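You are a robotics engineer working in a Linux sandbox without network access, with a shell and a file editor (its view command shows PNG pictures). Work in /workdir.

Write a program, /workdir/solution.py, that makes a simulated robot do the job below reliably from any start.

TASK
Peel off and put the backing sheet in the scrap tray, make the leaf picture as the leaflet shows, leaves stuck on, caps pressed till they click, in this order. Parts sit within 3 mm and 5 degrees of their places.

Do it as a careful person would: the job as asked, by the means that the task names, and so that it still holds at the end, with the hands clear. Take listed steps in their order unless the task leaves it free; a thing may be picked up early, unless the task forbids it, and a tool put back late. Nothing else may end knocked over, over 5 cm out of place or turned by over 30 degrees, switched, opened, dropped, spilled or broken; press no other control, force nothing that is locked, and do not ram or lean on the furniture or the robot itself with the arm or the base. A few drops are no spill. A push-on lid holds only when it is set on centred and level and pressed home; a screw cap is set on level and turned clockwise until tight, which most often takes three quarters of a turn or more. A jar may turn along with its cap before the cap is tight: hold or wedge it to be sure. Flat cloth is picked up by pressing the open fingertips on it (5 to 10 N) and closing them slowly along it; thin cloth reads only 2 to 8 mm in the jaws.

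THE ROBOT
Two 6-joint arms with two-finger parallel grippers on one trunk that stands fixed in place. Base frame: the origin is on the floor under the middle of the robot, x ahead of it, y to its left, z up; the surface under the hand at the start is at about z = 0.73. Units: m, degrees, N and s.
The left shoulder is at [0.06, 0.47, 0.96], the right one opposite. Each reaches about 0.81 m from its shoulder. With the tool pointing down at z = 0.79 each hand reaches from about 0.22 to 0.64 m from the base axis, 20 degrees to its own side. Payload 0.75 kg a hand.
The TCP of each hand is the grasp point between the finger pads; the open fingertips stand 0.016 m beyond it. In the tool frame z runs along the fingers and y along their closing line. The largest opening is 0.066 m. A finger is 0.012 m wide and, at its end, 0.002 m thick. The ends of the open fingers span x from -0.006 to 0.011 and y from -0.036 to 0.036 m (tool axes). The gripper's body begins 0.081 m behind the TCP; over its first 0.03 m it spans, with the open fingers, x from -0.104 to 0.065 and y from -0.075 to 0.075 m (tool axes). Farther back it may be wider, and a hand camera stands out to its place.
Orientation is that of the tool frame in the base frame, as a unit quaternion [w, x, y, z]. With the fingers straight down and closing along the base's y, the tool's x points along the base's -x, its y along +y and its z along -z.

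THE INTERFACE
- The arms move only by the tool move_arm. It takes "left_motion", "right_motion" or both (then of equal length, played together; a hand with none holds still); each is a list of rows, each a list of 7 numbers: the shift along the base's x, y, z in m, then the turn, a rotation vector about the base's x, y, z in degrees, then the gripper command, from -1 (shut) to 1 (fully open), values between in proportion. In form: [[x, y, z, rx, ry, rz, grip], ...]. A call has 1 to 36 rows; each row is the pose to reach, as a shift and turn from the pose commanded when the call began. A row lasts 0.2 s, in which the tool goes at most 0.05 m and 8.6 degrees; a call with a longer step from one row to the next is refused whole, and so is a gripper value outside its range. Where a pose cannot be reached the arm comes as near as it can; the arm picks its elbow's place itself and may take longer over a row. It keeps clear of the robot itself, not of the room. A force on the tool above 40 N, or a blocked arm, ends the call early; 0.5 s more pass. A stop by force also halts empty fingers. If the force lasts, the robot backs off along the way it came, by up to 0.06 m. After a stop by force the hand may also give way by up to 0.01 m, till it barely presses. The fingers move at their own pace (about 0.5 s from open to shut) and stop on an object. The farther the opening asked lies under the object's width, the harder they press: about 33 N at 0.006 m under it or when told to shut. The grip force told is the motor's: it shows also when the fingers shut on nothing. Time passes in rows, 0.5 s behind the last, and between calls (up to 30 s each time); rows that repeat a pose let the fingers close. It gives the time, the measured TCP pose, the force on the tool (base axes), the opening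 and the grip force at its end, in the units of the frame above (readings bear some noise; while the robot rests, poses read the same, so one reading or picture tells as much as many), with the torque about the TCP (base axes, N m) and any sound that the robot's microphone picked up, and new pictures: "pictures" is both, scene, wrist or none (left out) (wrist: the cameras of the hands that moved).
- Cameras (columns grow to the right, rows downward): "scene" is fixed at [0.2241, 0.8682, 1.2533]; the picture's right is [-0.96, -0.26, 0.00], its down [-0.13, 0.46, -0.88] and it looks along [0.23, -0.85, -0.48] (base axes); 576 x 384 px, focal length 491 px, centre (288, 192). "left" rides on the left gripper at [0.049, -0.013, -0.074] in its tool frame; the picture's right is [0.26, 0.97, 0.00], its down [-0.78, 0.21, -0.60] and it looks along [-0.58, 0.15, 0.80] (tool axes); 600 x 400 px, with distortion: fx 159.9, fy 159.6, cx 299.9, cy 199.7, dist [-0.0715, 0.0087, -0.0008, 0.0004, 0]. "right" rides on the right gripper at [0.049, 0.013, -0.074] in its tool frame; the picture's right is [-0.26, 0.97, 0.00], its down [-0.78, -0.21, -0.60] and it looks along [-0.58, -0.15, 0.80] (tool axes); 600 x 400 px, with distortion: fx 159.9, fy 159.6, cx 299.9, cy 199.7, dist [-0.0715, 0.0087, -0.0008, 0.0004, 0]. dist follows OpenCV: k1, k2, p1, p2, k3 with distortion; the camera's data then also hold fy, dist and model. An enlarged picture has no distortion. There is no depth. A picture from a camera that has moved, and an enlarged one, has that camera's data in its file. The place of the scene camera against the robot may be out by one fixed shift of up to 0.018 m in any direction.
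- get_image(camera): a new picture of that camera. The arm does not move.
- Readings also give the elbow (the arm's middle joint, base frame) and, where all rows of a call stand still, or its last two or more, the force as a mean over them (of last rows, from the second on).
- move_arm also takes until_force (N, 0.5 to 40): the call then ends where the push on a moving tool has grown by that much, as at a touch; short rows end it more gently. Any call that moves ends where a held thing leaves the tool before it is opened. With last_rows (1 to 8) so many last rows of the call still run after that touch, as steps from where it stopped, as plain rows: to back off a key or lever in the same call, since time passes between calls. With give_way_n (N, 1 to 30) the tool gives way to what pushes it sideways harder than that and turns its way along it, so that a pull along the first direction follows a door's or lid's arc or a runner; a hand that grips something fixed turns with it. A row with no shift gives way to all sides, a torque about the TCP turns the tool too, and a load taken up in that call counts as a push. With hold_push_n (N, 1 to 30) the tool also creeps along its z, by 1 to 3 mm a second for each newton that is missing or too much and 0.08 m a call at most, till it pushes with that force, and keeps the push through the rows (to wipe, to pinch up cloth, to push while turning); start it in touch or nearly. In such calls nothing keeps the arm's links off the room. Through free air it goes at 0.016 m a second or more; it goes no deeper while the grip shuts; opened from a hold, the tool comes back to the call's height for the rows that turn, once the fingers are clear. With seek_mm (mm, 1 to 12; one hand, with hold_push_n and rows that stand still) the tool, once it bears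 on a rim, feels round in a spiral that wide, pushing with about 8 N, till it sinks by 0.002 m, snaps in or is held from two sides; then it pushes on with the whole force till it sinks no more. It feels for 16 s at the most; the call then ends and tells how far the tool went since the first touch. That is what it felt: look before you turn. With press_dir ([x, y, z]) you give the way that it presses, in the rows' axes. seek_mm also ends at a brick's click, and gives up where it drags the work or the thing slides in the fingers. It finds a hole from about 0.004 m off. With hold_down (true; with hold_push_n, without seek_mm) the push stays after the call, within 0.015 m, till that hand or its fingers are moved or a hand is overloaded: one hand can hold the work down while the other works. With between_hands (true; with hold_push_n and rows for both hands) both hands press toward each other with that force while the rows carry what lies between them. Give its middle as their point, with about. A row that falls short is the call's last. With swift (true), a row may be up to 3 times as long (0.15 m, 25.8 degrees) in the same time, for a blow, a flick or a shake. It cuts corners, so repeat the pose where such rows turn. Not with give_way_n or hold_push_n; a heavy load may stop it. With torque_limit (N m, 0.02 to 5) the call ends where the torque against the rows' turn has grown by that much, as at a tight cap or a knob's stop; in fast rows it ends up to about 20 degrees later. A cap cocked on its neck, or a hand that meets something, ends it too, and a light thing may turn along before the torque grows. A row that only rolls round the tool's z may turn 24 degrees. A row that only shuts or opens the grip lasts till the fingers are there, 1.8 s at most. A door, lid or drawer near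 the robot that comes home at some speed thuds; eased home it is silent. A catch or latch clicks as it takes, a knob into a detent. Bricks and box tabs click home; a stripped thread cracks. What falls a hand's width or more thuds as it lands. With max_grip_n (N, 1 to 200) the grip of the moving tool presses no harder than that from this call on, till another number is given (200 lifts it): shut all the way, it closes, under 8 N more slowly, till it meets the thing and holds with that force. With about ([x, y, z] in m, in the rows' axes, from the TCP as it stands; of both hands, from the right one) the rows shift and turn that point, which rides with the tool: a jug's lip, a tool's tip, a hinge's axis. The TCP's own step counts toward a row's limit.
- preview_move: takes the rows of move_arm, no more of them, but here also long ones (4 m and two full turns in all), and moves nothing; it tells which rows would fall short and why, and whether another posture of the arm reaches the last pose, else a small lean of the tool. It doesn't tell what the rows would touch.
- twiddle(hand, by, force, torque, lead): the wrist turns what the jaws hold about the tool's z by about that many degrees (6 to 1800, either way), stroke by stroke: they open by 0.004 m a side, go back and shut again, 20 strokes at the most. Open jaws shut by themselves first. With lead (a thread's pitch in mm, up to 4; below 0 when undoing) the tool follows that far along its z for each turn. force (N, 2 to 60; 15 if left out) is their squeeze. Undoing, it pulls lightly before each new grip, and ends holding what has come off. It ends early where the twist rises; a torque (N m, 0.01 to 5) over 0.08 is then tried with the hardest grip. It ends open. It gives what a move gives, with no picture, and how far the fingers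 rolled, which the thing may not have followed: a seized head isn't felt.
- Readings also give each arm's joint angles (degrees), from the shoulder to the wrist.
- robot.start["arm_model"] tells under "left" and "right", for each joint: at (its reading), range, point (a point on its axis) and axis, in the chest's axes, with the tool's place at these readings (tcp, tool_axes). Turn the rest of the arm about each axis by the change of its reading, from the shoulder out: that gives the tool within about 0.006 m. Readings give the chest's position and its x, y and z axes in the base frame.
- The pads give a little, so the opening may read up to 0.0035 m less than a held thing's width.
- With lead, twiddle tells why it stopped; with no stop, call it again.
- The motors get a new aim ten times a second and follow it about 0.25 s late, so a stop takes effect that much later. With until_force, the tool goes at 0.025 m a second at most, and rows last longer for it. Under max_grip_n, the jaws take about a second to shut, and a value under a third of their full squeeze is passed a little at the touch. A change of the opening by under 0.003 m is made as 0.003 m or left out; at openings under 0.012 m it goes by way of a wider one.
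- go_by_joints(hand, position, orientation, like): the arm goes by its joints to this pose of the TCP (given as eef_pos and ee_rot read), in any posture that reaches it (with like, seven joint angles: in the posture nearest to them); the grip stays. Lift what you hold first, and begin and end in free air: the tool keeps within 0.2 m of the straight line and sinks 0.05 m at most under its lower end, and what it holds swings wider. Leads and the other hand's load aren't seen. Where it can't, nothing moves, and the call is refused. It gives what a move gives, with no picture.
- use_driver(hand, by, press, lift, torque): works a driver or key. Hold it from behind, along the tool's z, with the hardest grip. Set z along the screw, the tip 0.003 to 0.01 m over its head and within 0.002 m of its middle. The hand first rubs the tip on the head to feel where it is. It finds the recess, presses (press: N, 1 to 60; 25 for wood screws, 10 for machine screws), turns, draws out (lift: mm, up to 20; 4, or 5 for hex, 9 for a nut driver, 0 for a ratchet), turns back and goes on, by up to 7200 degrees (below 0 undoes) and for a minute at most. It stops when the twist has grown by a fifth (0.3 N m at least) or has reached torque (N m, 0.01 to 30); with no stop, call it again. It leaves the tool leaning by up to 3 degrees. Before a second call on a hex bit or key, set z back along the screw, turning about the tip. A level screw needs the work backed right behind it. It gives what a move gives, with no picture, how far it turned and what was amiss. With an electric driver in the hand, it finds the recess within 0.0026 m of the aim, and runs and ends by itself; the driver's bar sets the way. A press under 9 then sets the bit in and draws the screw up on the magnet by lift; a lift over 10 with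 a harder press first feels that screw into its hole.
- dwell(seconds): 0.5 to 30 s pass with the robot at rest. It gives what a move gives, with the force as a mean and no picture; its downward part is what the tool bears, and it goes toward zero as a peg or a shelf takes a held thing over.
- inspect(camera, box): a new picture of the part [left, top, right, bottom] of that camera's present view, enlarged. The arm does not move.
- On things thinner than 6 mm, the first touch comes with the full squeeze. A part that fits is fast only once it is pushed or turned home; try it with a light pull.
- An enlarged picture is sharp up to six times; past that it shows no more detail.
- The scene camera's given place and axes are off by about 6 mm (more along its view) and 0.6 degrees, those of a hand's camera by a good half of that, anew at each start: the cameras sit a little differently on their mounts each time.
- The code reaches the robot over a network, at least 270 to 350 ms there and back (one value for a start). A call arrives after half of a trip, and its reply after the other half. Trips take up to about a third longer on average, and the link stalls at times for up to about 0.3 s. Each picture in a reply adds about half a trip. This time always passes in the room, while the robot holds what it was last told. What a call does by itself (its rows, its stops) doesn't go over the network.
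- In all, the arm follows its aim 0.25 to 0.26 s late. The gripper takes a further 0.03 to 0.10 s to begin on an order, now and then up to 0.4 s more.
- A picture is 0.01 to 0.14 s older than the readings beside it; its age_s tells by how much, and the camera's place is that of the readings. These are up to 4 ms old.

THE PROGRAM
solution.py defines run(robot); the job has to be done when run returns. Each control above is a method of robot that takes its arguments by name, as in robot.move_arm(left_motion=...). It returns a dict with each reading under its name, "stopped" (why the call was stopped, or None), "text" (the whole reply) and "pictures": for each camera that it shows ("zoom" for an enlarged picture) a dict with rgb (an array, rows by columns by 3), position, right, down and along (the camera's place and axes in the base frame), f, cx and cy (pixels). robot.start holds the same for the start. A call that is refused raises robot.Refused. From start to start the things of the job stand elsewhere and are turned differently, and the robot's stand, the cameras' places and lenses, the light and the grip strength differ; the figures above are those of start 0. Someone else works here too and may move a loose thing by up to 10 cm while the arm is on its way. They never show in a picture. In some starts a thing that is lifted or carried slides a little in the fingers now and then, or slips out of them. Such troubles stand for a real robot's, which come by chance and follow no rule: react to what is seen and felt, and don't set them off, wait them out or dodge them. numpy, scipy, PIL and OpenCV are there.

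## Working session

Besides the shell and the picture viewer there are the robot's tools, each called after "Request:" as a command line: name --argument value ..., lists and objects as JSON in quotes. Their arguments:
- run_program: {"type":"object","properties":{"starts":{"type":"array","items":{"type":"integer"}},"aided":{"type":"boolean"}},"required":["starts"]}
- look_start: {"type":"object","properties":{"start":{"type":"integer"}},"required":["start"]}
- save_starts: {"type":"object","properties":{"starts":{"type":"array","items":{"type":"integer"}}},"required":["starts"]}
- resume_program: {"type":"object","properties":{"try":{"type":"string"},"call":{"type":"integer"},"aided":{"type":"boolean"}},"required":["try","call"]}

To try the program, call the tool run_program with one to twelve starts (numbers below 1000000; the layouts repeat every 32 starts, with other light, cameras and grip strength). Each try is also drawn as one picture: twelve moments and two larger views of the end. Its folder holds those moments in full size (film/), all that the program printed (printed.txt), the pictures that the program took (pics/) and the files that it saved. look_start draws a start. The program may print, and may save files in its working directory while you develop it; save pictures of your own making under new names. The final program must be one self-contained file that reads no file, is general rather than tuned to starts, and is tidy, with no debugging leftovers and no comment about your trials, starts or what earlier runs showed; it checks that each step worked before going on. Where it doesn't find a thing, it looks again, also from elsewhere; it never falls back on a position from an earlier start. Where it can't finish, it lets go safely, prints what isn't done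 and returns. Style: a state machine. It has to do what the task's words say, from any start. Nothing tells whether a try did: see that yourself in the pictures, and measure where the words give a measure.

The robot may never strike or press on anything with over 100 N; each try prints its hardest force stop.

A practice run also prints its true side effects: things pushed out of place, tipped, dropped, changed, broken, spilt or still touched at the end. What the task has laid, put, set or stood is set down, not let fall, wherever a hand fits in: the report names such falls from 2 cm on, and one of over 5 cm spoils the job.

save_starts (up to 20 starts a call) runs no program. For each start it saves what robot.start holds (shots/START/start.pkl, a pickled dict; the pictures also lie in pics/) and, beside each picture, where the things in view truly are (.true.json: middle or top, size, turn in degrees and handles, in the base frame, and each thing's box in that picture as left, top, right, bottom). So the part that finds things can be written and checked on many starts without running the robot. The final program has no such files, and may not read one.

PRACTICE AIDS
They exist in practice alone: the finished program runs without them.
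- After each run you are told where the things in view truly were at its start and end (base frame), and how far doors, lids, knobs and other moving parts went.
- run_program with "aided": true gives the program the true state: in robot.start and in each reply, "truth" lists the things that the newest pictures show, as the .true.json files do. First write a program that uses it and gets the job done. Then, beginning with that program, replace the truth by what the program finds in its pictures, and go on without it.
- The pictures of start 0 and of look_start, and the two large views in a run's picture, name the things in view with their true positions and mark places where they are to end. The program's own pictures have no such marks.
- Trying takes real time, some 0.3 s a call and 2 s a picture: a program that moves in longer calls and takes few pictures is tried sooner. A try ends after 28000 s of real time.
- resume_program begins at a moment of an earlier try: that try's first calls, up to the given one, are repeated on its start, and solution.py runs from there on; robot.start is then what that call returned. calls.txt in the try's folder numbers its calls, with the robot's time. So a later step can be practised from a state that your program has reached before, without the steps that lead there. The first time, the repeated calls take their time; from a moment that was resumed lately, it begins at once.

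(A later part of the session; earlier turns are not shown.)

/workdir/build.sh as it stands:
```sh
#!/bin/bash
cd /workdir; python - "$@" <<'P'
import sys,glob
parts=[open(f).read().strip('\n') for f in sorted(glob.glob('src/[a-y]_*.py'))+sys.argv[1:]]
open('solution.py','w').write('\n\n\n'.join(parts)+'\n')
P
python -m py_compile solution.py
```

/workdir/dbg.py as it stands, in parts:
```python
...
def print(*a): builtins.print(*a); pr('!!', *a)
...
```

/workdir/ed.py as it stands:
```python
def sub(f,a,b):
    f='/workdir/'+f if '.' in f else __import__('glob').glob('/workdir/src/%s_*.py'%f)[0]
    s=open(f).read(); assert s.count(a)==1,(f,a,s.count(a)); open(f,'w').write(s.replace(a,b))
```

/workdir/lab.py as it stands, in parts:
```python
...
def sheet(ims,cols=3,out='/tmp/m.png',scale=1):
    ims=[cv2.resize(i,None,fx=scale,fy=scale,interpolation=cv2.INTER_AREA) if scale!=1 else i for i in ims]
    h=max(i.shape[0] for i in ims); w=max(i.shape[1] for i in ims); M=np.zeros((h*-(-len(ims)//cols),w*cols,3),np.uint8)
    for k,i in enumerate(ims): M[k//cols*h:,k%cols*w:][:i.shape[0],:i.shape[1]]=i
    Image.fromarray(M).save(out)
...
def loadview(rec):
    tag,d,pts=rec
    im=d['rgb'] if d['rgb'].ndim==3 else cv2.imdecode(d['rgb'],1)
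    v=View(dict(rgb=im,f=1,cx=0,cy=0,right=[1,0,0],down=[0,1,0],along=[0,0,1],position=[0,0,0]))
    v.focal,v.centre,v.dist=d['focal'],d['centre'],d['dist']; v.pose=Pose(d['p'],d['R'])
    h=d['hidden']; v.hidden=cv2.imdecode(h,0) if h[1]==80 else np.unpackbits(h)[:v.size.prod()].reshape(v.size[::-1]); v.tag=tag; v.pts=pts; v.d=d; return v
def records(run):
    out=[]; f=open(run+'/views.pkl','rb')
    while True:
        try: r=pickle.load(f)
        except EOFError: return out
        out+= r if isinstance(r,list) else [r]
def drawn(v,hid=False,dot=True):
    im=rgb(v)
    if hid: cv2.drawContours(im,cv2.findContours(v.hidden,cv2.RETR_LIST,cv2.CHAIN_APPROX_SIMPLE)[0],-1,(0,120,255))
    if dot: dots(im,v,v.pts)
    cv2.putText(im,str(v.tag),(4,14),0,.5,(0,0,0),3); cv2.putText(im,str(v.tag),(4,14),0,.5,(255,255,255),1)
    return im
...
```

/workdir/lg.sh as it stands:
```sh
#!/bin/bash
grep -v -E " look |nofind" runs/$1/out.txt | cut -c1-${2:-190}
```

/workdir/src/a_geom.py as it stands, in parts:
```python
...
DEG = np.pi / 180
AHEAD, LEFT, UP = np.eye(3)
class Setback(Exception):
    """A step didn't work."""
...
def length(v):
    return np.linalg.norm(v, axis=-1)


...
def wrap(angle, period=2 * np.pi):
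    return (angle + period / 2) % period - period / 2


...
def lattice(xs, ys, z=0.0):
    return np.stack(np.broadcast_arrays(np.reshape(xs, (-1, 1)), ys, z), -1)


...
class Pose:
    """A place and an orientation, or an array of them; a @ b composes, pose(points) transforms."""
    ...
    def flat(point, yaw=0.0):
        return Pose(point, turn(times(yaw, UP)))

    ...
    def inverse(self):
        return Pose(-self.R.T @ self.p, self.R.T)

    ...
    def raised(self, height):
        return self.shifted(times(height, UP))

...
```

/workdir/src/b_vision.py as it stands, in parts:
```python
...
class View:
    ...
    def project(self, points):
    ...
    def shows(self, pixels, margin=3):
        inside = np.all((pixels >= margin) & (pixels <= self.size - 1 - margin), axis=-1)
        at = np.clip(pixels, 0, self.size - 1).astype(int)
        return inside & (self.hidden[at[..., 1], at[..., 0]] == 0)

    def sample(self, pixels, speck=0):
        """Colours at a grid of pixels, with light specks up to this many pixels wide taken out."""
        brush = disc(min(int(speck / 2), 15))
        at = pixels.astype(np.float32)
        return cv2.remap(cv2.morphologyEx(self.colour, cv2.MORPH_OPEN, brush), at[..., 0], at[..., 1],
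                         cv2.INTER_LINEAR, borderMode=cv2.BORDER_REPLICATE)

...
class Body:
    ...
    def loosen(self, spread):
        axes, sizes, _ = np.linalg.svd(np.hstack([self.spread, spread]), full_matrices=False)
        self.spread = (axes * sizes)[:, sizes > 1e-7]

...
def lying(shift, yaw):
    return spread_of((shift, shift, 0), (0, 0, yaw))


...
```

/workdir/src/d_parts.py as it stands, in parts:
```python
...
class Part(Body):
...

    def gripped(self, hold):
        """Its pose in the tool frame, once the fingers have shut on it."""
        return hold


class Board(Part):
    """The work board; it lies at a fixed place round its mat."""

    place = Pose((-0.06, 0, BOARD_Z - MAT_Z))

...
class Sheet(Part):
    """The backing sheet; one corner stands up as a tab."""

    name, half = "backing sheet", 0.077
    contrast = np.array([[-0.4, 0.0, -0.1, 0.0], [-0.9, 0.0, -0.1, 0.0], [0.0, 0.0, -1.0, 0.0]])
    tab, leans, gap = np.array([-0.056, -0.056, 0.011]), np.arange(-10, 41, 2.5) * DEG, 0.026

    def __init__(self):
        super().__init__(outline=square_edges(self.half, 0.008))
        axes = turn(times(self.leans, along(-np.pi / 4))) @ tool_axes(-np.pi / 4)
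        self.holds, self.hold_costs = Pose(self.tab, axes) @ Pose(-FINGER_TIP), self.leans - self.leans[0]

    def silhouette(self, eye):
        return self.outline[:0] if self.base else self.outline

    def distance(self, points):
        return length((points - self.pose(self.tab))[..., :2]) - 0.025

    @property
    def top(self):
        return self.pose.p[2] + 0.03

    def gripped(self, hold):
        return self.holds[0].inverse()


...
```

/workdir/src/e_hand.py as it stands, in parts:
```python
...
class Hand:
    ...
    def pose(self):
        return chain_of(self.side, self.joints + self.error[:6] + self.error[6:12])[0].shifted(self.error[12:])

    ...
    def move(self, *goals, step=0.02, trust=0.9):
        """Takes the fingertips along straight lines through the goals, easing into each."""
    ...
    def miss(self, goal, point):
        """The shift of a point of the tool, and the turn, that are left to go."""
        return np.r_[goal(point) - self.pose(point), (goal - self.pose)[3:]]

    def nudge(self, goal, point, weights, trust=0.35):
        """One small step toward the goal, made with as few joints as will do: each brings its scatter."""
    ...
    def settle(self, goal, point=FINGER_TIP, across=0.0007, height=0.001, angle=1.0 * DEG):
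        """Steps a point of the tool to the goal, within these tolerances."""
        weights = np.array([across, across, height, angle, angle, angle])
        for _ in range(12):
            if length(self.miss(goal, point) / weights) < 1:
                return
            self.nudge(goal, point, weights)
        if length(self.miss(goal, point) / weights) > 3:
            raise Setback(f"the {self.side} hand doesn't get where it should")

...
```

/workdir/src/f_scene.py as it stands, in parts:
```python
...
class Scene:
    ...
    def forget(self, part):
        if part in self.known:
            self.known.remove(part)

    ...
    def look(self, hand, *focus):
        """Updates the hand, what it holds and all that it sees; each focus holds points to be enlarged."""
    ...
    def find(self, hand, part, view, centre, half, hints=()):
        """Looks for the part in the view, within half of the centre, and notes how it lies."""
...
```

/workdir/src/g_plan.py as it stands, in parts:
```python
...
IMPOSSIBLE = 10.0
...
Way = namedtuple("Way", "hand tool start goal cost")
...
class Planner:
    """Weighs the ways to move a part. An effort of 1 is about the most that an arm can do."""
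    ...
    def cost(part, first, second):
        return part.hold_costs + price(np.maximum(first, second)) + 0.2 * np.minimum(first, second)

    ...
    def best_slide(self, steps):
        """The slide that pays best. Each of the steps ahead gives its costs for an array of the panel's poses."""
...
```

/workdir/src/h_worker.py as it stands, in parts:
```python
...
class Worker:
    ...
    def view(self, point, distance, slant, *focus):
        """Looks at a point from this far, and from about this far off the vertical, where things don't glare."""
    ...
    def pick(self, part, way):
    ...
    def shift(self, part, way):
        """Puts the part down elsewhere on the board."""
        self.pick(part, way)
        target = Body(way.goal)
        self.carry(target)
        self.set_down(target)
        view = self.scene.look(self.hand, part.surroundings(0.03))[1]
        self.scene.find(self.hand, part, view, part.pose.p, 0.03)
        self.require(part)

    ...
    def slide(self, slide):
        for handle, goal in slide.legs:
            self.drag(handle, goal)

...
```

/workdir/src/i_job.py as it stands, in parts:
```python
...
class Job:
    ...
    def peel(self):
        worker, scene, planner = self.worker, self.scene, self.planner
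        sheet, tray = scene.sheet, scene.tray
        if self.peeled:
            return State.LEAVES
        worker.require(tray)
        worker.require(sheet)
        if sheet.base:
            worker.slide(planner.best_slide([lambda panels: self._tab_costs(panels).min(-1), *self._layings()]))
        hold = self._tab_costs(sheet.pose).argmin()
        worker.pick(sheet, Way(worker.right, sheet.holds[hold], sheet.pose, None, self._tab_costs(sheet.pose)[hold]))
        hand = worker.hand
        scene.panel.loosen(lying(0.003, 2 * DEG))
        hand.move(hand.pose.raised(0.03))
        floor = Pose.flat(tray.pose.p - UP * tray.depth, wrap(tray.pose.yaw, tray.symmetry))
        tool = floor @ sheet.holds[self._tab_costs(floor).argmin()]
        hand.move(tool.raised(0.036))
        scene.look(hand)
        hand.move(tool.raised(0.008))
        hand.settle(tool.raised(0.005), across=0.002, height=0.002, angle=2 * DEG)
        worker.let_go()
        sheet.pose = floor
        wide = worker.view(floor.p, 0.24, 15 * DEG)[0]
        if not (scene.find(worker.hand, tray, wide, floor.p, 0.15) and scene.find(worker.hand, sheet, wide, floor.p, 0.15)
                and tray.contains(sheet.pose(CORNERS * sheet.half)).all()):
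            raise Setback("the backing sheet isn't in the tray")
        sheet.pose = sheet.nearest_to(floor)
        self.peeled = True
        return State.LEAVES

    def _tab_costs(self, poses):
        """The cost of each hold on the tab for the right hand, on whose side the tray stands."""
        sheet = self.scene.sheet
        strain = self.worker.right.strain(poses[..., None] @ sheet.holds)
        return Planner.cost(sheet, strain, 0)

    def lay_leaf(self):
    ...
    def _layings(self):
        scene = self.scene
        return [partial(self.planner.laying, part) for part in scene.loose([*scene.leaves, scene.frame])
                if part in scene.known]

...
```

```bash
cd /workdir && for r in 039_start1 039_start10 039_start12; do echo == $r; ./lg.sh $r 170 | sed -n '/CENTRE_PANEL/,$p' | head -40; done
```

```text
== 039_start1
CENTRE_PANEL c650 t887.7 
  REACH_FOR c654 t894.1 frame left cost 0.52 tilt 24>24 head -89>-90 to [ 0.  0. 14.] y-90 l0
      before fingers 0 believed [-37.   36.7   0.    0.    0.    0.4] hand [475.3 112.9 766. ] foil[473.  59. 751.]/0/0
      after fingers [ 0.  -0.3  0.4 -0.2 -0.1 -0.2] 0.011 foil[473.  59. 751.]/0/0
        nudge miss [-0.6 -1.5  0.1  0.2 -0.1  0.1] want [-2. -9.  0. -5.  0.  0.] got [-0.  1. -3. -0.  3. -1.] sag [ -7.  -6.   0.   8. -17. -11.] F [-4.4, 3.9, -3.1]
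        nudge miss [-0.   1.2 -0.4  0.4 -0.  -0.2] want [-1.  0.  0. -5.  0.  0.] got [-3. -0.  0. -1. -4. -4.] sag [ -6.  -6.  -0.   6. -15.  -8.] F [4.5, -2.5, -0.9]
        nudge miss [-0.2  1.3  0.1  0.3  0.1 -0.1] want [0. 0. 0. 5. 0. 0.] got [-0.  0.  1.  1. -2.  1.] sag [ -5.  -6.  -0.   8. -14.  -9.] F [7.5, -4.2, -1.3]
        nudge miss [ 0.3  0.7  0.1  0.2 -0.  -0.2] want [ 0.  0.  0.  5.  3. -2.] got [ 0. -0.  0.  1.  2. -2.] sag [ -5.  -6.  -0.   9. -15.  -9.] F [-11.3, 6.8, 1.1]
      before fingers 0.022 believed [-0.3 -0.7  0.   0.   0.   0.2] hand [512.1  75.3 766.5] foil[510.  22. 751.]/0/0
      after fingers [ 0.1 -0.1 -0.   0.   0.  -0. ] 0.022 foil[510.  22. 751.]/0/0
  SLID [-0.5 -1.   0.   0.   0.   0.4] foil[510.  22. 751.]/0/0
CENTRE_PANEL c684 t937.7 
CHECK c688 t944.3 
    placed red leaf 0.18 [ 0.3  0.5 -0.1]
    placed green leaf 0.18 [ 0.1  0.5 -0.5]
    placed orange leaf 0.30 [-0.8  0.4  0.1]
    placed purple leaf 0.37 [-0.4  1.   0. ]
    placed frame 0.15 [0.4 0.2 0. ]
!! The leaf picture is finished.
END t 949.8 calls 689 real 535 cpu 66
== 039_start10
CENTRE_PANEL c869 t1127.9 
  REACH_FOR c873 t1133.8 frame left cost 1.11 tilt 36>36 head -0>-1 to [-0.  0. 14.] y0 l0
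      before fingers 0 believed [-59.3 161.3   0.    0.    0.    0.8] hand [533.4 234.5 765.9] foil[549. 233. 750.]/0/0
      after fingers [ 0.  -0.4  0.2 -0.1 -0.  -0.1] 0.0108 foil[549. 233. 750.]/0/0
        nudge miss [-4.8 -5.3  1.1 -0.5  0.4 -0.5] want [ -8. -11.   0.  -4.   7.   0.] got [-1.  1. -2. -0.  5. -1.] sag [-11.  -1.   4.  -7.  -7.  -3.] F [1.5, 2.6, -2.
        nudge miss [ 4.5  5.3  1.1 -0.5  0.1  0.2] want [ -6. -11.   0.  -6.   4.   4.] got [-12.  -0.  -1.  -2.   5.  -2.] sag [-8. -2.  4. -9. -8. -1.] F [-5.0, 7.2, -2
        nudge miss [ 4.6  5.6  1.  -0.5  0.   0.4] want [  7. -10.   0.   0.   0.   4.] got [ 0. -1.  1. -2. -1.  3.] sag [-5. -2.  4. -8. -7.  0.] F [-4.6, 3.9, -2.0]
        nudge miss [ 4.5  6.1  0.5 -0.4  0.1  0.4] want [6. 0. 0. 5. 0. 0.] got [-0. -0.  0.  1. -1. -1.] sag [-2. -2.  4. -6. -7.  1.] F [4.0, -4.6, -0.1]
      before fingers 0.022 believed [-4.5 -6.1  0.   0.   0.  -0.4] hand [588.7  66.9 765.8] foil[607.  67. 751.]/0/0
      after fingers [ 1.1  0.3  0.6  0.1 -0.4  0.1] 0.022 foil[607.  67. 751.]/0/0
  SLID [-2.9 -4.3  0.   0.   0.  -0.1] foil[607.  67. 751.]/0/0
CENTRE_PANEL c902 t1171.4 
  REACH_FOR c906 t1177.2 frame left cost 0.86 tilt 36>36 head -1>-1 to [-0. -0. 14.] y0 l0
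      before fingers 0 believed [-2.7 -4.6  0.   0.   0.  -0.4] hand [547.7  68.5 765.4] foil[607.  67. 751.]/0/0
      after fingers [ 0.  -0.5  0.1 -0.1 -0.  -0. ] 0.0112 foil[607.  67. 751.]/0/0
        nudge miss [ 1.8  3.7  0.3 -0.   0.   0.5] want [ 4.  0.  0. -2.  0.  0.] got [ 0. -0.  2.  3. -3. -2.] sag [ 7. -6.  7. -6. -8. -3.] F [7.8, -10.9, 0.4]
        nudge miss [ 1.8  3.6  0.2 -0.   0.   0.5] want [ 4.  0.  0. -4.  0.  0.] got [ 0. -0.  0.  0. -0. -0.] sag [ 8. -6.  6. -8. -8. -3.] F [0.8, -0.9, 0.7]
        nudge miss [ 1.7  3.6  0.5  0.2 -0.2  0.6] want [ 4.  0.  0. -4.  0.  0.] got [ 1. -1.  0. -5. -2.  4.] sag [10. -6.  6. -7. -7. -5.] F [1.7, -5.4, 0.6]
        nudge miss [ 1.7  3.4  0.4  0.2 -0.2  0.4] want [ 3.  0.  0.  0.  3. -2.] got [-0. -0. -0.  0.  0. -1.] sag [11. -6.  6. -7. -7. -5.] F [0.7, -2.7, -0.3]
      before fingers 0.022 believed [-1.7 -3.4  0.   0.   0.  -0.4] hand [548.9  69.8 765.8] foil[607.  68. 751.]/0/0
      after fingers [-0.5 -0.  -0.3 -0.   0.3 -0. ] 0.022 foil[607.  68. 751.]/0/0
  SLID [-2.5 -3.7  0.   0.   0.  -0.2] foil[607.  68. 751.]/0/0
CENTRE_PANEL c936 t1212.7 
  REACH_FOR c940 t1218.8 frame left cost 0.88 tilt 36>36 head -1>-1 to [ 1.  1. 14.] y0 l0
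      before fingers 0 believed [-2.4 -4.2  0.   0.   0.  -0.5] hand [549.3  69.6 765.6] foil[607.  68. 751.]/0/0
      after fingers [-0.1  0.2  0.9  0.1  0.1  0.1] 0.0112 foil[607.  68. 751.]/0/0
        nudge miss [1.3 2.7 0.8 0.2 0.  0.2] want [ 5.  0.  0. -1.  0.  0.] got [ 2. -0.  1.  0. -2. -1.] sag [ 6. -6.  4. -6. -6. -3.] F [7.9, -10.6, -3.5]
        nudge miss [-0.5 -2.3 -0.5 -0.3  0.2 -0.5] want [ 0.  0.  0.  9.  6. -5.] got [ 2. -1. -0.  6.  7. -6.] sag [ 5. -6.  4. -5. -7. -2.] F [0.3, 0.1, -2.5]
        nudge miss [-0.7 -1.8  0.1 -0.2 -0.  -0.3] want [ 0.  0.  0. -5. -5.  6.] got [ 1. -0. -0. -5. -3.  6.] sag [ 4. -6.  5. -5. -7. -3.] F [0.9, -2.1, -1.4]
        nudge miss [-0.8 -1.7  0.2 -0.2 -0.  -0.3] want [-3.  0.  0.  3.  0.  0.] got [-0.  0. -0. -0.  0.  0.] sag [ 4. -6.  5. -4. -8. -3.] F [3.0, -4.9, -3.5]
      before fingers 0.022 believed [0.8 1.7 0.  0.  0.  0.3] hand [552.   74.6 766.5] foil[610.  73. 751.]/0/0
      after fingers [-0.7 -0.3 -0.2  0.1  0.1 -0.1] 0.022 foil[610.  73. 751.]/0/0
  SLID [0.1 1.3 0.  0.  0.  0.4] foil[610.  73. 751.]/0/0
CENTRE_PANEL c968 t1251.7 
CHECK c972 t1257.3 
    placed red leaf 0.35 [0.8 0.6 0.2]
    placed green leaf 0.41 [-0.5  1.1 -0.1]
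    placed orange leaf 0.51 [-1.4 -0.7 -0.5]
    placed purple leaf 0.14 [-0.4 -0.2  0. ]
    placed frame 0.33 [0.5 0.9 0.1]
== 039_start12
CENTRE_PANEL c598 t827.6 
  REACH_FOR c603 t840.6 frame left cost 0.08 tilt 6>6 head 2>2 to [ 0. -0. 14.] y-0 l0
      before fingers 0 believed [-41.9  33.8   0.    0.    0.   -0.3] hand [393.9 106.5 764.2] foil[419. 107. 751.]/0/0
      after fingers [ 0.3  0.3  0.  -0.  -0.   0.1] 0.011 foil[419. 107. 751.]/0/0
        nudge miss [ 1.   0.2  0.3 -0.   0.4  0. ] want [  3.   0.   0.   0. -10.   3.] got [ 1.  0. -1. -1. -7.  2.] sag [  3.   4. -22.  -1.   9.   3.] F [0.9, -1.2, 0.
        nudge miss [0.2 0.7 0.2 0.2 0.7 0.1] want [ 0.  0.  0.  4. -2. -2.] got [ 0. -1.  1.  0. -4.  0.] sag [  3.   5. -22.   0.  10.   2.] F [2.4, -2.9, 0.7]
        nudge miss [0.2 0.7 0.2 0.2 0.7 0.1] want [ 0.  0.  0.  3.  2. -2.] got [0. 0. 0. 0. 0. 0.] sag [  3.   5. -22.   1.  11.   2.] F [1.8, -2.1, -0.4]
        nudge miss [0.2 0.7 0.2 0.2 0.7 0.1] want [ 0.  0.  0.  3.  2. -2.] got [0. 0. 0. 0. 0. 0.] sag [  3.   5. -22.   2.  11.   1.] F [0.7, -2.3, -0.1]
      before fingers 0.022 believed [-0.2 -0.7  0.   0.   0.  -0.1] hand [435.8  72.5 764.3] foil[459.  72. 751.]/0/0
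      after fingers [-0.  -0.  -0.4 -0.1 -0.1 -0. ] 0.022 foil[459.  72. 751.]/0/0
  SLID [-0.7  0.   0.   0.   0.   0.1] foil[459.  72. 751.]/0/0
CENTRE_PANEL c633 t876.7 
CHECK c637 t882.0 
    placed red leaf 0.13 [-0.4  0.2  0.3]
    placed green leaf 0.25 [-0.5  0.6  0.2]
    placed orange leaf 0.26 [0.3 0.7 0.3]
    placed purple leaf 0.35 [-0.2  1.  -0.5]
    placed frame 0.32 [ 0.8 -0.5  0. ]
!! The leaf picture is finished.
END t 886.8 calls 638 real 485 cpu 69
```

```bash
cd /workdir && grep -n -E "look|picked|PEEL|find scrap" runs/039_start25/out.txt | sed -n 8,30p | cut -c1-200; grep -n -E "look|picked|PEEL|find scrap" runs/039_start1/out.txt | sed -n 8,24p | cut -c1-200; cat lab.py
```

```text
30:PEEL c40 t68.5 
32:      look 15 r [-0.2 -0.5 -1.1 -0.  -0.3  0.2] mat0.93/44 pan0.69/30 pin0.74/20 scr0.59/68 pur0.67/92 red0.68/52 gre0.66/40 
33:      look 17 r [ 0.7  0.7 -0.   0.2 -0.3 -0. ] mat0.87/39 pan0.71/36 pin0.71/20 scr0.66/64 pur0.66/62 red0.66/60 gre0.60/35 
34:      look 19 r [-0.1 -0.1 -0.2 -0.   0.1 -0.2] mat0.93/35 pin0.77/20 scr0.62/56 pur0.67/60 red0.60/47 
39:      look 20 r [ 0.9 -1.1  1.4 -0.4 -0.  -0.4] pan0.98/48 scr0.88/88 ora0.39/100 pur0.58/72 
42:      look 22 r [ 0.5  0.5  0.1 -0.  -0.2  0.1] pan0.92/104 scr0.81/49 ora0.65/77 pur0.58/73 
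43:      look 24 r [0.3 0.2 0.1 0.  0.  0.1] pan0.49/91 scr0.62/56 ora0.63/78 pur0.45/63 
44:      look 26 r [ 0.6  0.5  0.1  0.3 -0.3 -0.1] pan0.50/82 scr0.72/55 ora0.61/84 pur0.61/48 
45:    picked gap 0.0 [0. 0. 0. 0. 0. 0.]
46:      look 27 r [ 1.9  0.3 -0.2  0.4 -0.4  0.2] scr0.51/46 bac0.00/0 H[0. 0. 0. 0. 0. 0.]
61:      look 28 r [-0.3 -0.1 -0.1 -0.1  0.1 -0.3] mat0.97/76 pan0.00/86 scr0.96/127 
62:    find scrap tray 0.97/127 [  -0. -245.   19.] y-0 l0 0.1s
66:      look 30 r [-2.4 -1.1 -0.7  0.1  0.4  0.1] mat0.73/86 pan0.08/134 ora0.65/75 pur0.70/112 red0.72/172 gre0.66/116 scr0.66/58 
68:      look 32 r [-0.1  0.5  0.6  0.2 -0.  -0.1] mat0.68/109 pan0.01/111 pin0.00/14 ora0.66/63 pur0.73/67 fra0.68/60 gre0.54/41 scr0.61/49 red0.70/162 
69:      look 34 r [0.  0.5 0.1 0.1 0.  0. ] mat0.57/99 pan0.01/75 pin0.00/15 ora0.58/58 pur0.68/53 fra0.78/37 scr0.56/36 red0.62/158 
70:    picked gap 0.0447 [ 1.6 -0.3 -0.4 -0.4  0.3  0. ]
71:      look 36 r [-1.   1.5  0.1  0.2  0.3  0.2] mat0.97/100 pan0.00/73 red0.69/72 H[-0.7  0.2 -0.   0.4  0.2 -0.1]
75:      look 38 r [ 0.3 -0.6  1.5  0.1  0.4 -0.1] mat0.94/104 pan0.02/180 ora0.62/133 pur0.69/136 fra0.76/159 gre0.62/170 scr0.87/36 
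78:      look 40 r [-1.   1.8 -0.   0.4 -0.1  0.5] mat0.80/83 pan0.07/132 ora0.65/75 pur0.75/110 gre0.67/117 scr0.62/59 red0.73/169 
80:      look 42 r [ 0.  -0.4 -0.4 -0.1  0.  -0. ] mat0.81/110 pan0.01/107 pin0.00/14 ora0.64/68 pur0.67/66 fra0.80/53 gre0.41/37 scr0.56/40 red0.69/163 
81:      look 44 r [ 0.3  0.3  0.3  0.  -0.1  0.1] mat0.71/101 pan0.00/73 pin0.00/16 ora0.59/56 pur0.60/53 fra0.79/41 scr0.49/35 red0.64/154 
82:    picked gap 0.0447 [-0.2 -0.9  0.7  0.2 -0.  -0.2]
83:      look 46 r [-1.1  0.6 -0.8  0.1  0.4  0.8] mat0.96/109 pan0.00/72 pin0.00/3 red0.72/73 H[ 0.2  0.6  0.2 -0.3  0.3  0.9]
27:PEEL c37 t61.4 
29:      look 15 l [-0.9 -1.6 -0.4 -0.1  0.1 -0.2] mat0.95/49 pan0.55/26 pin0.64/19 fra0.71/218 red0.63/88 gre0.54/26 
30:      look 17 l [ 0.  -0.  -0.1 -0.   0.1 -0.1] mat0.95/43 pan0.49/28 pin0.65/19 fra0.73/185 pur0.61/33 red0.65/92 
31:      look 19 l [-0.4 -0.7 -0.2 -0.1  0.1  0.1] mat0.96/37 pin0.69/20 fra0.73/157 pur0.63/38 red0.65/87 
36:      look 20 l [ 0.5 -0.8  0.8 -0.1 -0.   0. ] pan0.95/48 fra0.79/320 red0.49/46 gre0.44/91 
39:      look 22 r [-2.6  2.2 -0.  -0.  -0.2  0.2] mat0.82/43 pan0.72/158 scr0.86/48 fra0.84/26 pur0.65/132 red0.41/81 
40:      look 24 r [-0.6 -0.  -0.2  0.   0.1  0. ] mat0.96/43 pan0.87/150 scr0.78/53 pur0.68/88 red0.63/34 
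41:      look 26 r [-0.5 -1.2 -0.7 -0.4  0.3 -0. ] mat0.71/40 pan0.54/113 scr0.72/51 pur0.67/88 
42:    picked gap 0.0 [  0.    3.8 -27.5 -20.    0.    0. ]
43:      look 27 r [ 2.2 -1.   1.6  0.  -0.5  0.1] scr0.66/42 bac0.00/0 H[0. 0. 0. 0. 0. 0.]
44:      look 28 r [-0.1  3.   0.5  0.  -0.2  0. ] mat0.95/93 pan0.87/73 scr0.97/122 
45:    find scrap tray 0.98/122 [  -1. -245.   19.] y-0 l0 0.1s
49:      look 30 l [-0.3 -0.2 -0.6 -0.   0.2  0.1] mat0.88/46 pan0.85/165 fra0.76/125 pur0.62/51 red0.71/179 gre0.64/137 scr0.73/80 bac0.62/31 
51:      look 32 l [ 0.   0.2 -0.4  0.1 -0.   0.1] mat0.83/49 pan0.79/138 fra0.74/101 pur0.59/55 gre0.68/94 scr0.78/78 bac0.62/29 red0.70/182 
52:      look 34 l [-0.1  0.2 -0.3  0.  -0.   0. ] mat0.72/53 pan0.77/116 fra0.73/79 pur0.58/43 gre0.68/72 scr0.74/83 bac0.65/30 red0.66/182 
53:    picked gap 0.0563 [-0.1  0.9  0.2 -0.  -0.2 -0.1]
54:      look 36 l [ 0.8  1.   2.   0.3 -0.2  0.1] mat0.97/55 pan0.95/73 fra0.72/208 red0.71/88 H[ 0.2 -0.7 -0.3  0.6  0.3 -0.2]
import glob,pickle,json,time
for _f in sorted(glob.glob('/workdir/src/[a-y]_*.py')): exec(compile(open(_f).read(),_f,'exec'))
from PIL import Image
np.set_printoptions(precision=2,suppress=True,linewidth=200)
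COL=[(255,0,255),(0,255,0),(255,255,0),(0,255,255),(255,0,0)]*9
def dots(im,view,pts):
    for p,col in zip(pts,COL):
        uv=view.project(p)
        for u in uv[view.shows(uv)]: cv2.circle(im,(int(u[0]*8+.5),int(u[1]*8+.5)),6,col,-1,cv2.LINE_AA,3)
    return im
def rgb(v): return np.ascontiguousarray(v.colour[...,:3].astype(np.uint8))
def show(view,bodies=()): return dots(rgb(view),view,[b.edges_in(view,bodies).points for b in bodies])
def sheet(ims,cols=3,out='/tmp/m.png',scale=1):
    ims=[cv2.resize(i,None,fx=scale,fy=scale,interpolation=cv2.INTER_AREA) if scale!=1 else i for i in ims]
    h=max(i.shape[0] for i in ims); w=max(i.shape[1] for i in ims); M=np.zeros((h*-(-len(ims)//cols),w*cols,3),np.uint8)
    for k,i in enumerate(ims): M[k//cols*h:,k%cols*w:][:i.shape[0],:i.shape[1]]=i
    Image.fromarray(M).save(out)
def tw(x): return np.r_[x[:3]*1e3,x[3:]/DEG]
def loadview(rec):
    tag,d,pts=rec
    im=d['rgb'] if d['rgb'].ndim==3 else cv2.imdecode(d['rgb'],1)
    v=View(dict(rgb=im,f=1,cx=0,cy=0,right=[1,0,0],down=[0,1,0],along=[0,0,1],position=[0,0,0]))
    v.focal,v.centre,v.dist=d['focal'],d['centre'],d['dist']; v.pose=Pose(d['p'],d['R'])
    h=d['hidden']; v.hidden=cv2.imdecode(h,0) if h[1]==80 else np.unpackbits(h)[:v.size.prod()].reshape(v.size[::-1]); v.tag=tag; v.pts=pts; v.d=d; return v
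def records(run):
    out=[]; f=open(run+'/views.pkl','rb')
    while True:
        try: r=pickle.load(f)
        except EOFError: return out
        out+= r if isinstance(r,list) else [r]
def drawn(v,hid=False,dot=True):
    im=rgb(v)
    if hid: cv2.drawContours(im,cv2.findContours(v.hidden,cv2.RETR_LIST,cv2.CHAIN_APPROX_SIMPLE)[0],-1,(0,120,255))
    if dot: dots(im,v,v.pts)
    cv2.putText(im,str(v.tag),(4,14),0,.5,(0,0,0),3); cv2.putText(im,str(v.tag),(4,14),0,.5,(255,255,255),1)
    return im
def scene_of(v):
    S=Scene(); z=spread_of(); pools={}
    for b in [S.mat,S.panel,S.sheet,S.tray,S.frame]+S.leaves+S.pins+S.caps: pools.setdefault(b.name,[]).append(b)
    for name,p,R,based in v.d['bodies']:
        b=pools[name].pop(0); S.note(b,Pose(p,R),z,S.panel if based else None)
    for p in (S.board,S.stands): p.put(S.mat.pose@p.place,z)
    return S
```

```bash
cd /workdir && python - <<'E'
from lab import *
ims=[]
for r in ('039_start25','039_start1'):
    R=records('runs/'+r)
    ims+=[drawn(loadview(R[i]),dot=False) for i in (25,27,28)]
sheet(ims,3)
E
```

```text
(no output)
```

View /tmp/m.png

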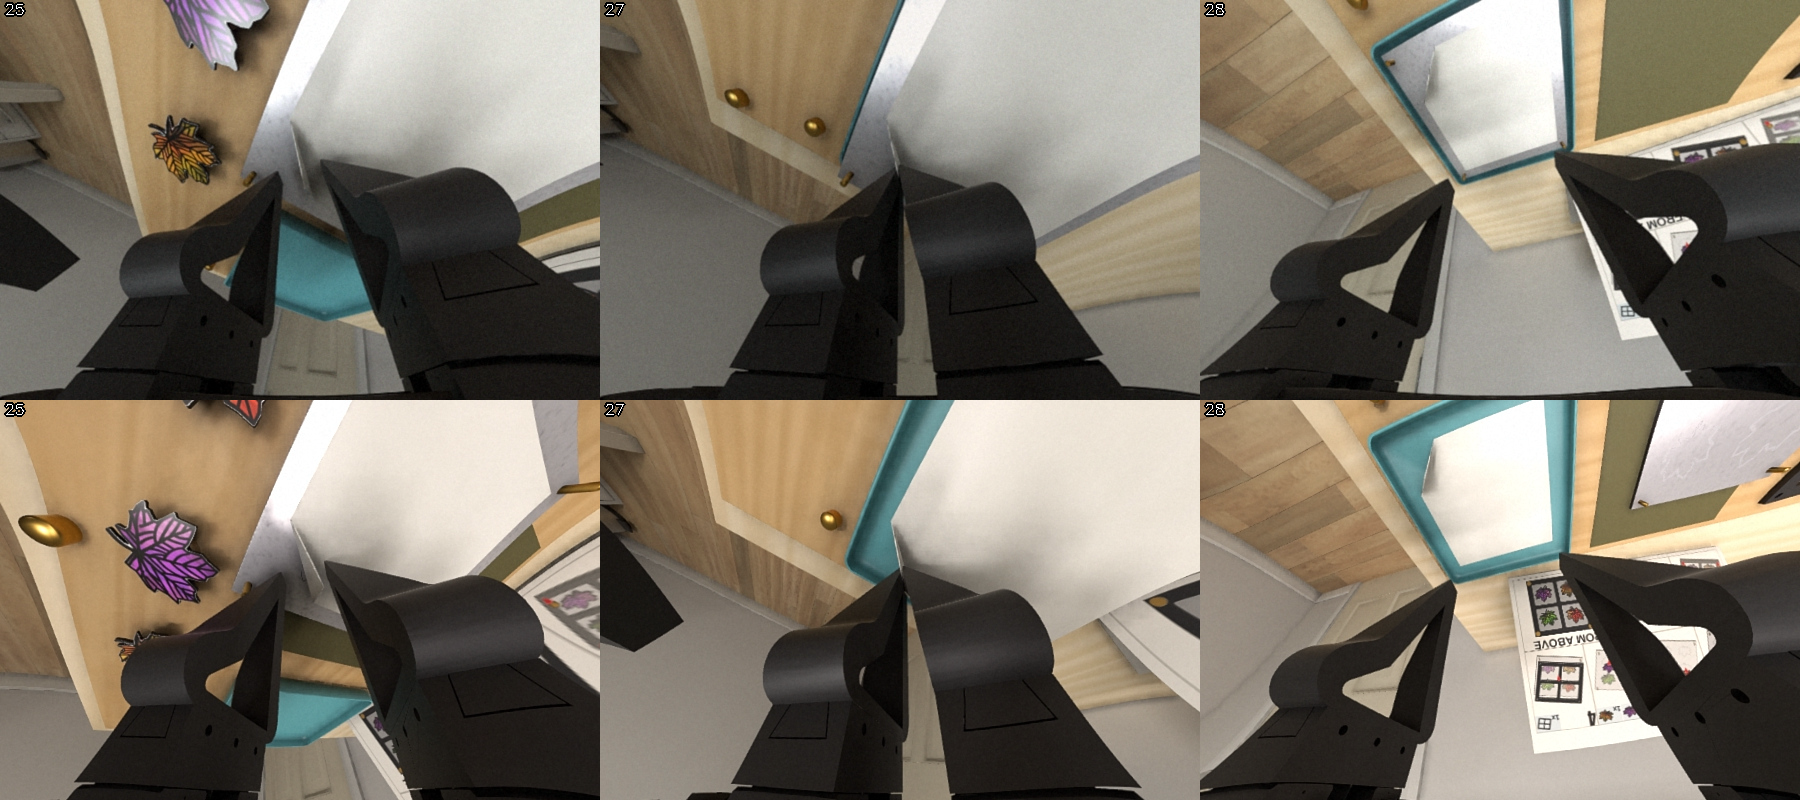

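```bash
cd /workdir && cat > c9.py <<'E'
from lab import *
for run in sorted(glob.glob('runs/03[3-9]_*')):
    try: R=records(run)
    except Exception as e: continue
    for rec in R:
        b=rec[1].get('bodies') or []
        if b and b[-1][0]=='backing sheet' and not b[-1][3] and len(b[-1])==4 and b[-1][1][2]>0.765:
            v=loadview(rec); P=Pose(b[-1][1],b[-1][2])
            px=v.project(P(lattice([-0.085,-0.06],np.arange(-0.03,0.031,0.005))))
            c=v.sample(px); print(run,rec[0],v.shows(px).sum(1),np.median(c[0],0).round(),np.median(c[1],0).round(),'%.2f'%(np.median(c[0,:,3])/np.median(c[1,:,3])),'lean %.0f'%(P.lean/DEG))
            break
E
python c9.py
```

```text
runs/036_start11 18 [ 9 12] [ 96. 131. 135. 208.] [225. 217. 210. 140.] 1.49 lean 1
runs/037_start11 28 [ 9 12] [101. 138. 140. 208.] [229. 221. 213. 140.] 1.49 lean 1
runs/037_start3 28 [ 9 11] [115. 164. 169. 217.] [238. 235. 230. 145.] 1.50 lean 8
runs/038_start1 27 [ 9 12] [109. 152. 154. 208.] [242. 233. 223. 137.] 1.51 lean 1
runs/038_start10 24 [ 9 12] [ 51.  80.  79. 223.] [184. 182. 172. 141.] 1.59 lean 10
runs/038_start12 20 [11 13] [ 95. 133. 138. 212.] [254. 247. 242. 143.] 1.49 lean 0
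runs/038_start23 27 [ 9 11] [ 83. 123. 128. 226.] [206. 211. 209. 152.] 1.49 lean 1
runs/038_start25 20 [ 9 12] [ 96. 140. 144. 221.] [216. 215. 211. 146.] 1.52 lean 1
runs/038_start4 20 [ 8 11] [ 32.  60.  61. 255.] [194. 192. 182. 141.] 1.81 lean 1
runs/039_start1 27 [ 9 12] [ 96. 133. 133. 205.] [243. 233. 223. 137.] 1.49 lean 1
runs/039_start10 27 [ 9 12] [ 95. 139. 140. 217.] [208. 208. 196. 141.] 1.54 lean 10
runs/039_start12 20 [11 13] [ 88. 123. 127. 215.] [236. 225. 221. 141.] 1.53 lean 0
runs/039_start25 27 [ 9 12] [234. 231. 232. 147.] [199. 201. 195. 145.] 1.01 lean 1
runs/039_start28 27 [ 9 12] [124. 173. 172. 206.] [248. 250. 244. 147.] 1.40 lean 1
runs/039_start4 20 [ 8 11] [ 34.  62.  62. 254.] [197. 194. 185. 141.] 1.80 lean 1
```

```bash
cd /workdir && grep -h -E "bac0.00/0 H" runs/03[6-9]_*/out.txt | cut -c1-120; python - <<'E'
from ed import sub
sub('d','''    """The backing sheet; one corner stands up as a tab."""

    name, half = "backing sheet", 0.077
''','''    """The backing sheet; one corner stands up as a tab.

    Fingers with the first of the leans lie flat on the tab; with more, they prise the sheet off as they shut."""

    name, half, thick = "backing sheet", 0.077, 0.0003
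''')
sub('d','''    def gripped(self, hold):
        return self.holds[0].inverse()
''','''    def gripped(self, hold):
        return self.holds[0].inverse()

    def bluer_beside(self, view):
        """Whether what shows past its near edge is bluer than itself, as the tray is and the panel isn't."""
        strips = self.pose(lattice([-self.half - 0.008, -self.half + 0.017], np.arange(-0.03, 0.031, 0.005)))
        beside, own = np.median(view.sample(view.project(strips))[..., 3], axis=1)
        return beside > 1.2 * own
''')
sub('i','''        if sheet.base:
            worker.slide(planner.best_slide([lambda panels: self._tab_costs(panels).min(-1), *self._layings()]))
        hold = self._tab_costs(sheet.pose).argmin()
        worker.pick(sheet, Way(worker.right, sheet.holds[hold], sheet.pose, None, self._tab_costs(sheet.pose)[hold]))
        hand = worker.hand
        scene.panel.loosen(lying(0.003, 2 * DEG))
        hand.move(hand.pose.raised(0.03))
        floor = Pose.flat(tray.pose.p - UP * tray.depth, wrap(tray.pose.yaw, tray.symmetry))
        tool = floor @ sheet.holds[self._tab_costs(floor).argmin()]
        hand.move(tool.raised(0.036))
        scene.look(hand)
''','''        prising = partial(self._tab_costs, least=min(15 + 5 * self.tries[sheet], 30) * DEG)
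        if sheet.base:
            worker.slide(planner.best_slide([lambda panels: prising(panels).min(-1), *self._layings()]))
        costs = prising(sheet.pose)
        worker.pick(sheet, Way(worker.right, sheet.holds[costs.argmin()], sheet.pose, None, costs.min()))
        self.tries[sheet] += 1
        hand = worker.hand
        scene.panel.loosen(lying(0.003, 2 * DEG))
        hand.move(hand.pose.raised(0.03))
        floor = Pose.flat(tray.pose.p - UP * tray.depth, wrap(tray.pose.yaw, tray.symmetry))
        tool = floor @ sheet.holds[self._tab_costs(floor).argmin()]
        hand.move(tool.raised(0.036))
        if not sheet.bluer_beside(scene.look(hand)[0]) or tray.match < 0.2:
            scene.forget(tray)
            raise Setback("the tray doesn't show under the backing sheet")
''')
sub('i','''    def _tab_costs(self, poses):
        """The cost of each hold on the tab for the right hand, on whose side the tray stands."""
        sheet = self.scene.sheet
        strain = self.worker.right.strain(poses[..., None] @ sheet.holds)
        return Planner.cost(sheet, strain, 0)
''','''    def _tab_costs(self, poses, least=0.0):
        """The costs of the holds that lean at least this far off the tab. The tray stands by the right hand."""
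        sheet = self.scene.sheet
        strain = self.worker.right.strain(poses[..., None] @ sheet.holds)
        return Planner.cost(sheet, strain, 0) + IMPOSSIBLE * (sheet.leans - sheet.leans[0] < least - 1e-6)
''')
sub('h','''        self.scene.find(self.hand, part, view, part.pose.p, 0.03)
''','''        self.scene.find(self.hand, part, view, part.pose.p, 0.03, [part.pose])
''')
sub('e','''        weights = np.array([across, across, height, angle, angle, angle])
        for _ in range(12):
            if length(self.miss(goal, point) / weights) < 1:
                return
            self.nudge(goal, point, weights)
        if''','''        weights, sag = np.array([across, across, height, angle, angle, angle]), self.sag
        for _ in range(12):
            if length(self.miss(goal, point) / weights) < 1:
                return
            self.nudge(goal, point, weights)
        self.sag = sag
        if''')
E
./lg.sh 039_start28 150 | grep -v -E "nudge|start \[" | sed -n '/PRESS_CAP/,$p' | head -90
```

```text
      look 18 r [ 2.7 -0.3  1.2  0.1 -0.4 -0.1] a0.57 scr0.57/50 bac0.00/0 H[0. 0. 0. 0. 0. 0.]
      look 28 r [ 2.8 -0.8  1.5 -0.  -0.3 -0.3] a0.56 scr0.56/49 bac0.00/0 H[0. 0. 0. 0. 0. 0.]
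      look 28 r [ 6.  -2.   3.   0.  -0.7 -0.6] a0.55 scr0.55/51 bac0.00/0 H[0. 0. 0. 0. 0. 0.]
      look 27 r [ 4.1 -0.5  2.   0.2 -0.7 -0. ] a0.63 scr0.63/45 bac0.00/0 H[0. 0. 0. 0. 0. 0.]
      look 24 r [-0.2 -1.1  1.1 -0.   0.1  0.1] a0.52 scr0.52/53 bac0.00/0 H[0. 0. 0. 0. 0. 0.]
      look 20 r [ 1.1 -1.5  1.1 -0.1 -0.1 -0.1] a0.46 scr0.46/63 bac0.00/0 H[0. 0. 0. 0. 0. 0.]
      look 27 r [ 3.6 -0.1  1.8  0.  -0.6 -0.1] a0.58 scr0.58/48 bac0.00/0 H[0. 0. 0. 0. 0. 0.]
      look 20 r [ 2.7 -0.8  1.6  0.  -0.5 -0.2] a0.58 scr0.58/47 bac0.00/0 H[0. 0. 0. 0. 0. 0.]
      look 20 r [-1.8 -0.5  0.5 -0.2  0.5 -0.1] a0.94 scr0.94/36 bac0.00/0 H[0. 0. 0. 0. 0. 0.]
      look 27 r [ 2.2 -1.   1.6  0.  -0.5  0.1] scr0.66/42 bac0.00/0 H[0. 0. 0. 0. 0. 0.]
      look 27 r [ 1.5 -0.7  1.9 -0.1 -0.2 -0.2] scr0.52/53 bac0.00/0 H[0. 0. 0. 0. 0. 0.]
      look 20 r [ 0.2 -1.5  0.4 -0.1 -0.1 -0.1] scr0.46/64 bac0.00/0 H[0. 0. 0. 0. 0. 0.]
      look 27 r [ 1.9  0.3 -0.2  0.4 -0.4  0.2] scr0.51/46 bac0.00/0 H[0. 0. 0. 0. 0. 0.]
      look 27 r [ 2.1 -1.5  1.7 -0.  -0.5  0.1] scr0.57/49 bac0.00/0 H[0. 0. 0. 0. 0. 0.]
      look 20 r [-1.5 -0.3 -0.  -0.1  0.4  0.1] scr0.72/37 bac0.00/0 H[0. 0. 0. 0. 0. 0.]
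PRESS_CAP c350 t494.5 
  REACH_FOR c350 t494.5 cap left cost 0.01 tilt 0>0 head -40>-51 to [-122.  120.   20.] y-50 l0
    find cap 0.85/51 [-185.  216.    5.] y1 l0 0.6s
!! Setback: the cap isn't under the fingers
  BACK_OFF c360 t510.4 
PRESS_CAP c361 t513.4 
  REACH_FOR c361 t513.4 cap right cost 0.13 tilt -18>-18 head 20>19 to [-122.  -46.   20.] y20 l0
    find cap 0.77/49 [-211. -273.    5.] y1 l0 0.4s
    picked gap 0.0137 [ 0.8  0.   0.7 -0.1  0.5  0.3]
    sink 11 [ 0.4 -0.2 11.6 -0.2  0.7  0.4] [-0.4  0.3  1.2 -0.2  0.7  0. ]
     press 18 [-0.8 -0.2  0.9  0.1 -0.4 -0. ] [1.1, 1.5, 8.6]
   REPLY 401 569.4 ['heard: snap']
     press 26 [-1.2 -0.2 -2.2 -0.1  0.  -0.1] [-3.2, -2.6, 26.4]
PRESS_CAP c406 t574.8 
  REACH_FOR c406 t574.8 cap left cost 0.24 tilt -24>-24 head 10>89 to [ 46. 119.  20.] y90 l0
    find cap 0.72/41 [-231.  337.    5.] y1 l0 0.4s
    picked gap 0.0138 [ 0.8  0.   0.1 -0.   0.   0. ]
    sink 14 [-0.3 -0.4 12.4 -0.8 -0.  -0.4] [ 1.2 -1.   1.2 -1.1 -0.3  0.6]
   REPLY 449 635.5 ['heard: snap']
     press 18 [ 0.7  1.  -0.9  0.  -0.   0.5] [-1.4, 1.9, 20.7]
PRESS_CAP c454 t640.8 
  REACH_FOR c454 t640.8 cap right cost 0.47 tilt -30>-30 head -10>-70 to [-162.   99.    5.] y-69 l0
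    find cap 0.53/63 [-254.  -84.   -4.] y-179 l180 0.4s
!! Setback: the cap lies otherwise than it seemed
  BACK_OFF c461 t658.2 
PRESS_CAP c462 t661.5 
  REACH_FOR c462 t661.5 cap right cost 0.18 tilt -30>42 head -10>-40 to [-138.  -99.    8.] y170 l108
    find cap 0.51/68 [-255.  -84.   -4.] y-179 l180 0.4s
    picked gap 0.014 [-0.2 -0.   0.7 -0.1  1.   0.1]
    find cap 0.74/53 [-138.  -95.    6.] y139 l90 1.0s
PRESS_CAP c503 t713.0 
  REACH_FOR c503 t713.0 cap right cost 0.09 tilt 42>-30 head -42>-40 to [-138.  -99.    7.] y141 l18
    find cap 0.79/54 [-138.  -95.    6.] y139 l90 0.6s
    picked gap 0.0138 [ 0.4 -0.  -0.   0.5 -0.1 -0.4]
      SLOW settle
    find cap 0.90/14 [-120.  -42.   12.] y-179 l180 1.0s
PRESS_CAP c554 t783.2 
  REACH_FOR c554 t783.2 cap right cost 2.73 tilt 12>-30 head -50>-40 to [-138.  -99.    8.] y-161 l138
    find cap 0.45/6 [-120.  -50.   12.] y-179 l180 1.0s
      SLOW settle
!! Setback: the right hand doesn't get where it should
  BACK_OFF c576 t817.3 
PRESS_CAP c577 t819.4 
  REACH_FOR c577 t819.4 cap left cost 14.88 tilt -30>42 head 60>40 to [-138.  165.    8.] y141 l108
!! Setback: no hand can take the cap where it should go
  BACK_OFF c577 t819.4 
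PRESS_CAP c578 t822.8 
  REACH_FOR c578 t822.8 cap left cost 14.88 tilt -30>42 head 60>40 to [-138.  165.    8.] y141 l108
!! Setback: no hand can take the cap where it should go
  BACK_OFF c578 t822.8 
SURVEY c579 t825.9 
    find scrap tray 0.92/97 [  -2. -244.   19.] y-0 l0 0.3s
    find cap 0.72/51 [-133. -100.    5.] y1 l0 1.0s
    find cap 0.76/49 [-214.  128.    5.] y1 l0 1.1s
PEEL c599 t858.1 
LAY_LEAF c599 t858.1 
LAY_FRAME c599 t858.1 
PRESS_CAP c599 t858.1 
  REACH_FOR c599 t858.1 cap left cost 0.13 tilt -18>-18 head -30>-31 to [-123.  118.   20.] y-30 l0
    find cap 0.74/49 [-214.  128.    5.] y1 l0 0.4s
    picked gap 0.0137 [-0.1  0.   0.2  0.1  0.3 -0.2]
    sink 5 [ 0.6  0.4 10.6  0.4  0.6 -0.2] [-0.4 -0.6  7.9  0.3  0.8  0.3]
    sink 7 [-0.5  0.2 11.   0.4  0.4  0.3] [ 0.4 -0.9  6.7  0.   0.3  0. ]
    sink 6 [-0.3  0.  11.5  0.2  1.  -0. ] [ 0.3 -0.2  6.6  0.3  0.9 -0. ]
    sink 12 [ 0.2  0.5 10.7 -0.1 -0.2  0. ] [ 0.3 -0.8  1.5 -0.5 -0.3  0.2]
   REPLY 699 978.7 ['heard: snap']
     press 18 [-0.4 -0.6 -1.8 -0.1 -0.   0. ] [1.5, -1.9, 19.3]
PRESS_CAP c704 t983.9 
  REACH_FOR c704 t983.9 cap right cost 0.15 tilt 18>18 head 20>39 to [ 44. -48.  20.] y40 l0
    find cap 0.82/54 [-133. -100.    5.] y1 l0 0.4s
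    picked gap 0.014 [ 0.3 -0.  -0.   0.   0.   0. ]
      SLOW settle
    sink 5 [ 0.5  0.1  9.9 -0.8  0.6 -0. ] [ 2.2  1.8  8.8 -0.2  0.1 -0.1]
    sink 8 [ 0.2 -0.1 11.4  0.  -0.2  0. ] [ 1.5  1.2  7.   0.3 -0.7  0. ]
    sink 8 [-0.2 -0.2 10.9 -0.5  0.3  0.1] [ 1.   0.9  6.9 -0.6 -0.1  0.2]
    sink 7 [ 0.5 -0.1 11.3  0.3 -0.3 -0.1] [ 0.5  0.3  7.   0.5 -0.3 -0.2]
    sink 8 [ 0.1  0.1 11.5 -0.3 -0.7 -0.5] [ 1.1  1.6  7.3  0.1 -1.2  0. ]
    sink 8 [ 0.1  0.  11.2  0.2 -0.2  0.1] [ 1.6  1.1  6.9  0.6 -0.6  0. ]
    sink 7 [-0.2 -0.3 10.6 -0.6  0.2 -0.2] [ 0.3  0.2  7.  -0.5  0.  -0.1]
    sink 8 [ 0.2 -0.4 11.5 -0.2  0.7  0.2] [-2.5  3.1  6.2 -0.2  0.8  0.6]
!! Setback: the cap doesn't go over the pin
  BACK_OFF c888 t1200.7 
PRESS_CAP c895 t1212.5 
    find cap 0.86/12 [-118.  -46.   12.] y-179 l180 1.0s
  REACH_FOR c900 t1217.3 cap right cost 2.83 tilt 0>42 head -50>-40 to [-138.  -99.    8.] y-161 l138
!! Setback: the cap isn't where it was
  BACK_OFF c905 t1230.1 
PRESS_CAP c906 t1233.1 
    find cap 0.62/50 [-133.  -99.    5.] y1 l0 1.2s
  REACH_FOR c912 t1241.7 cap right cost 0.15 tilt 18>18 head 20>40 to [ 45. -48.  20.] y40 l0
```

```bash
cd /workdir && ./build.sh dbg.py
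```

```text
(no output)
```

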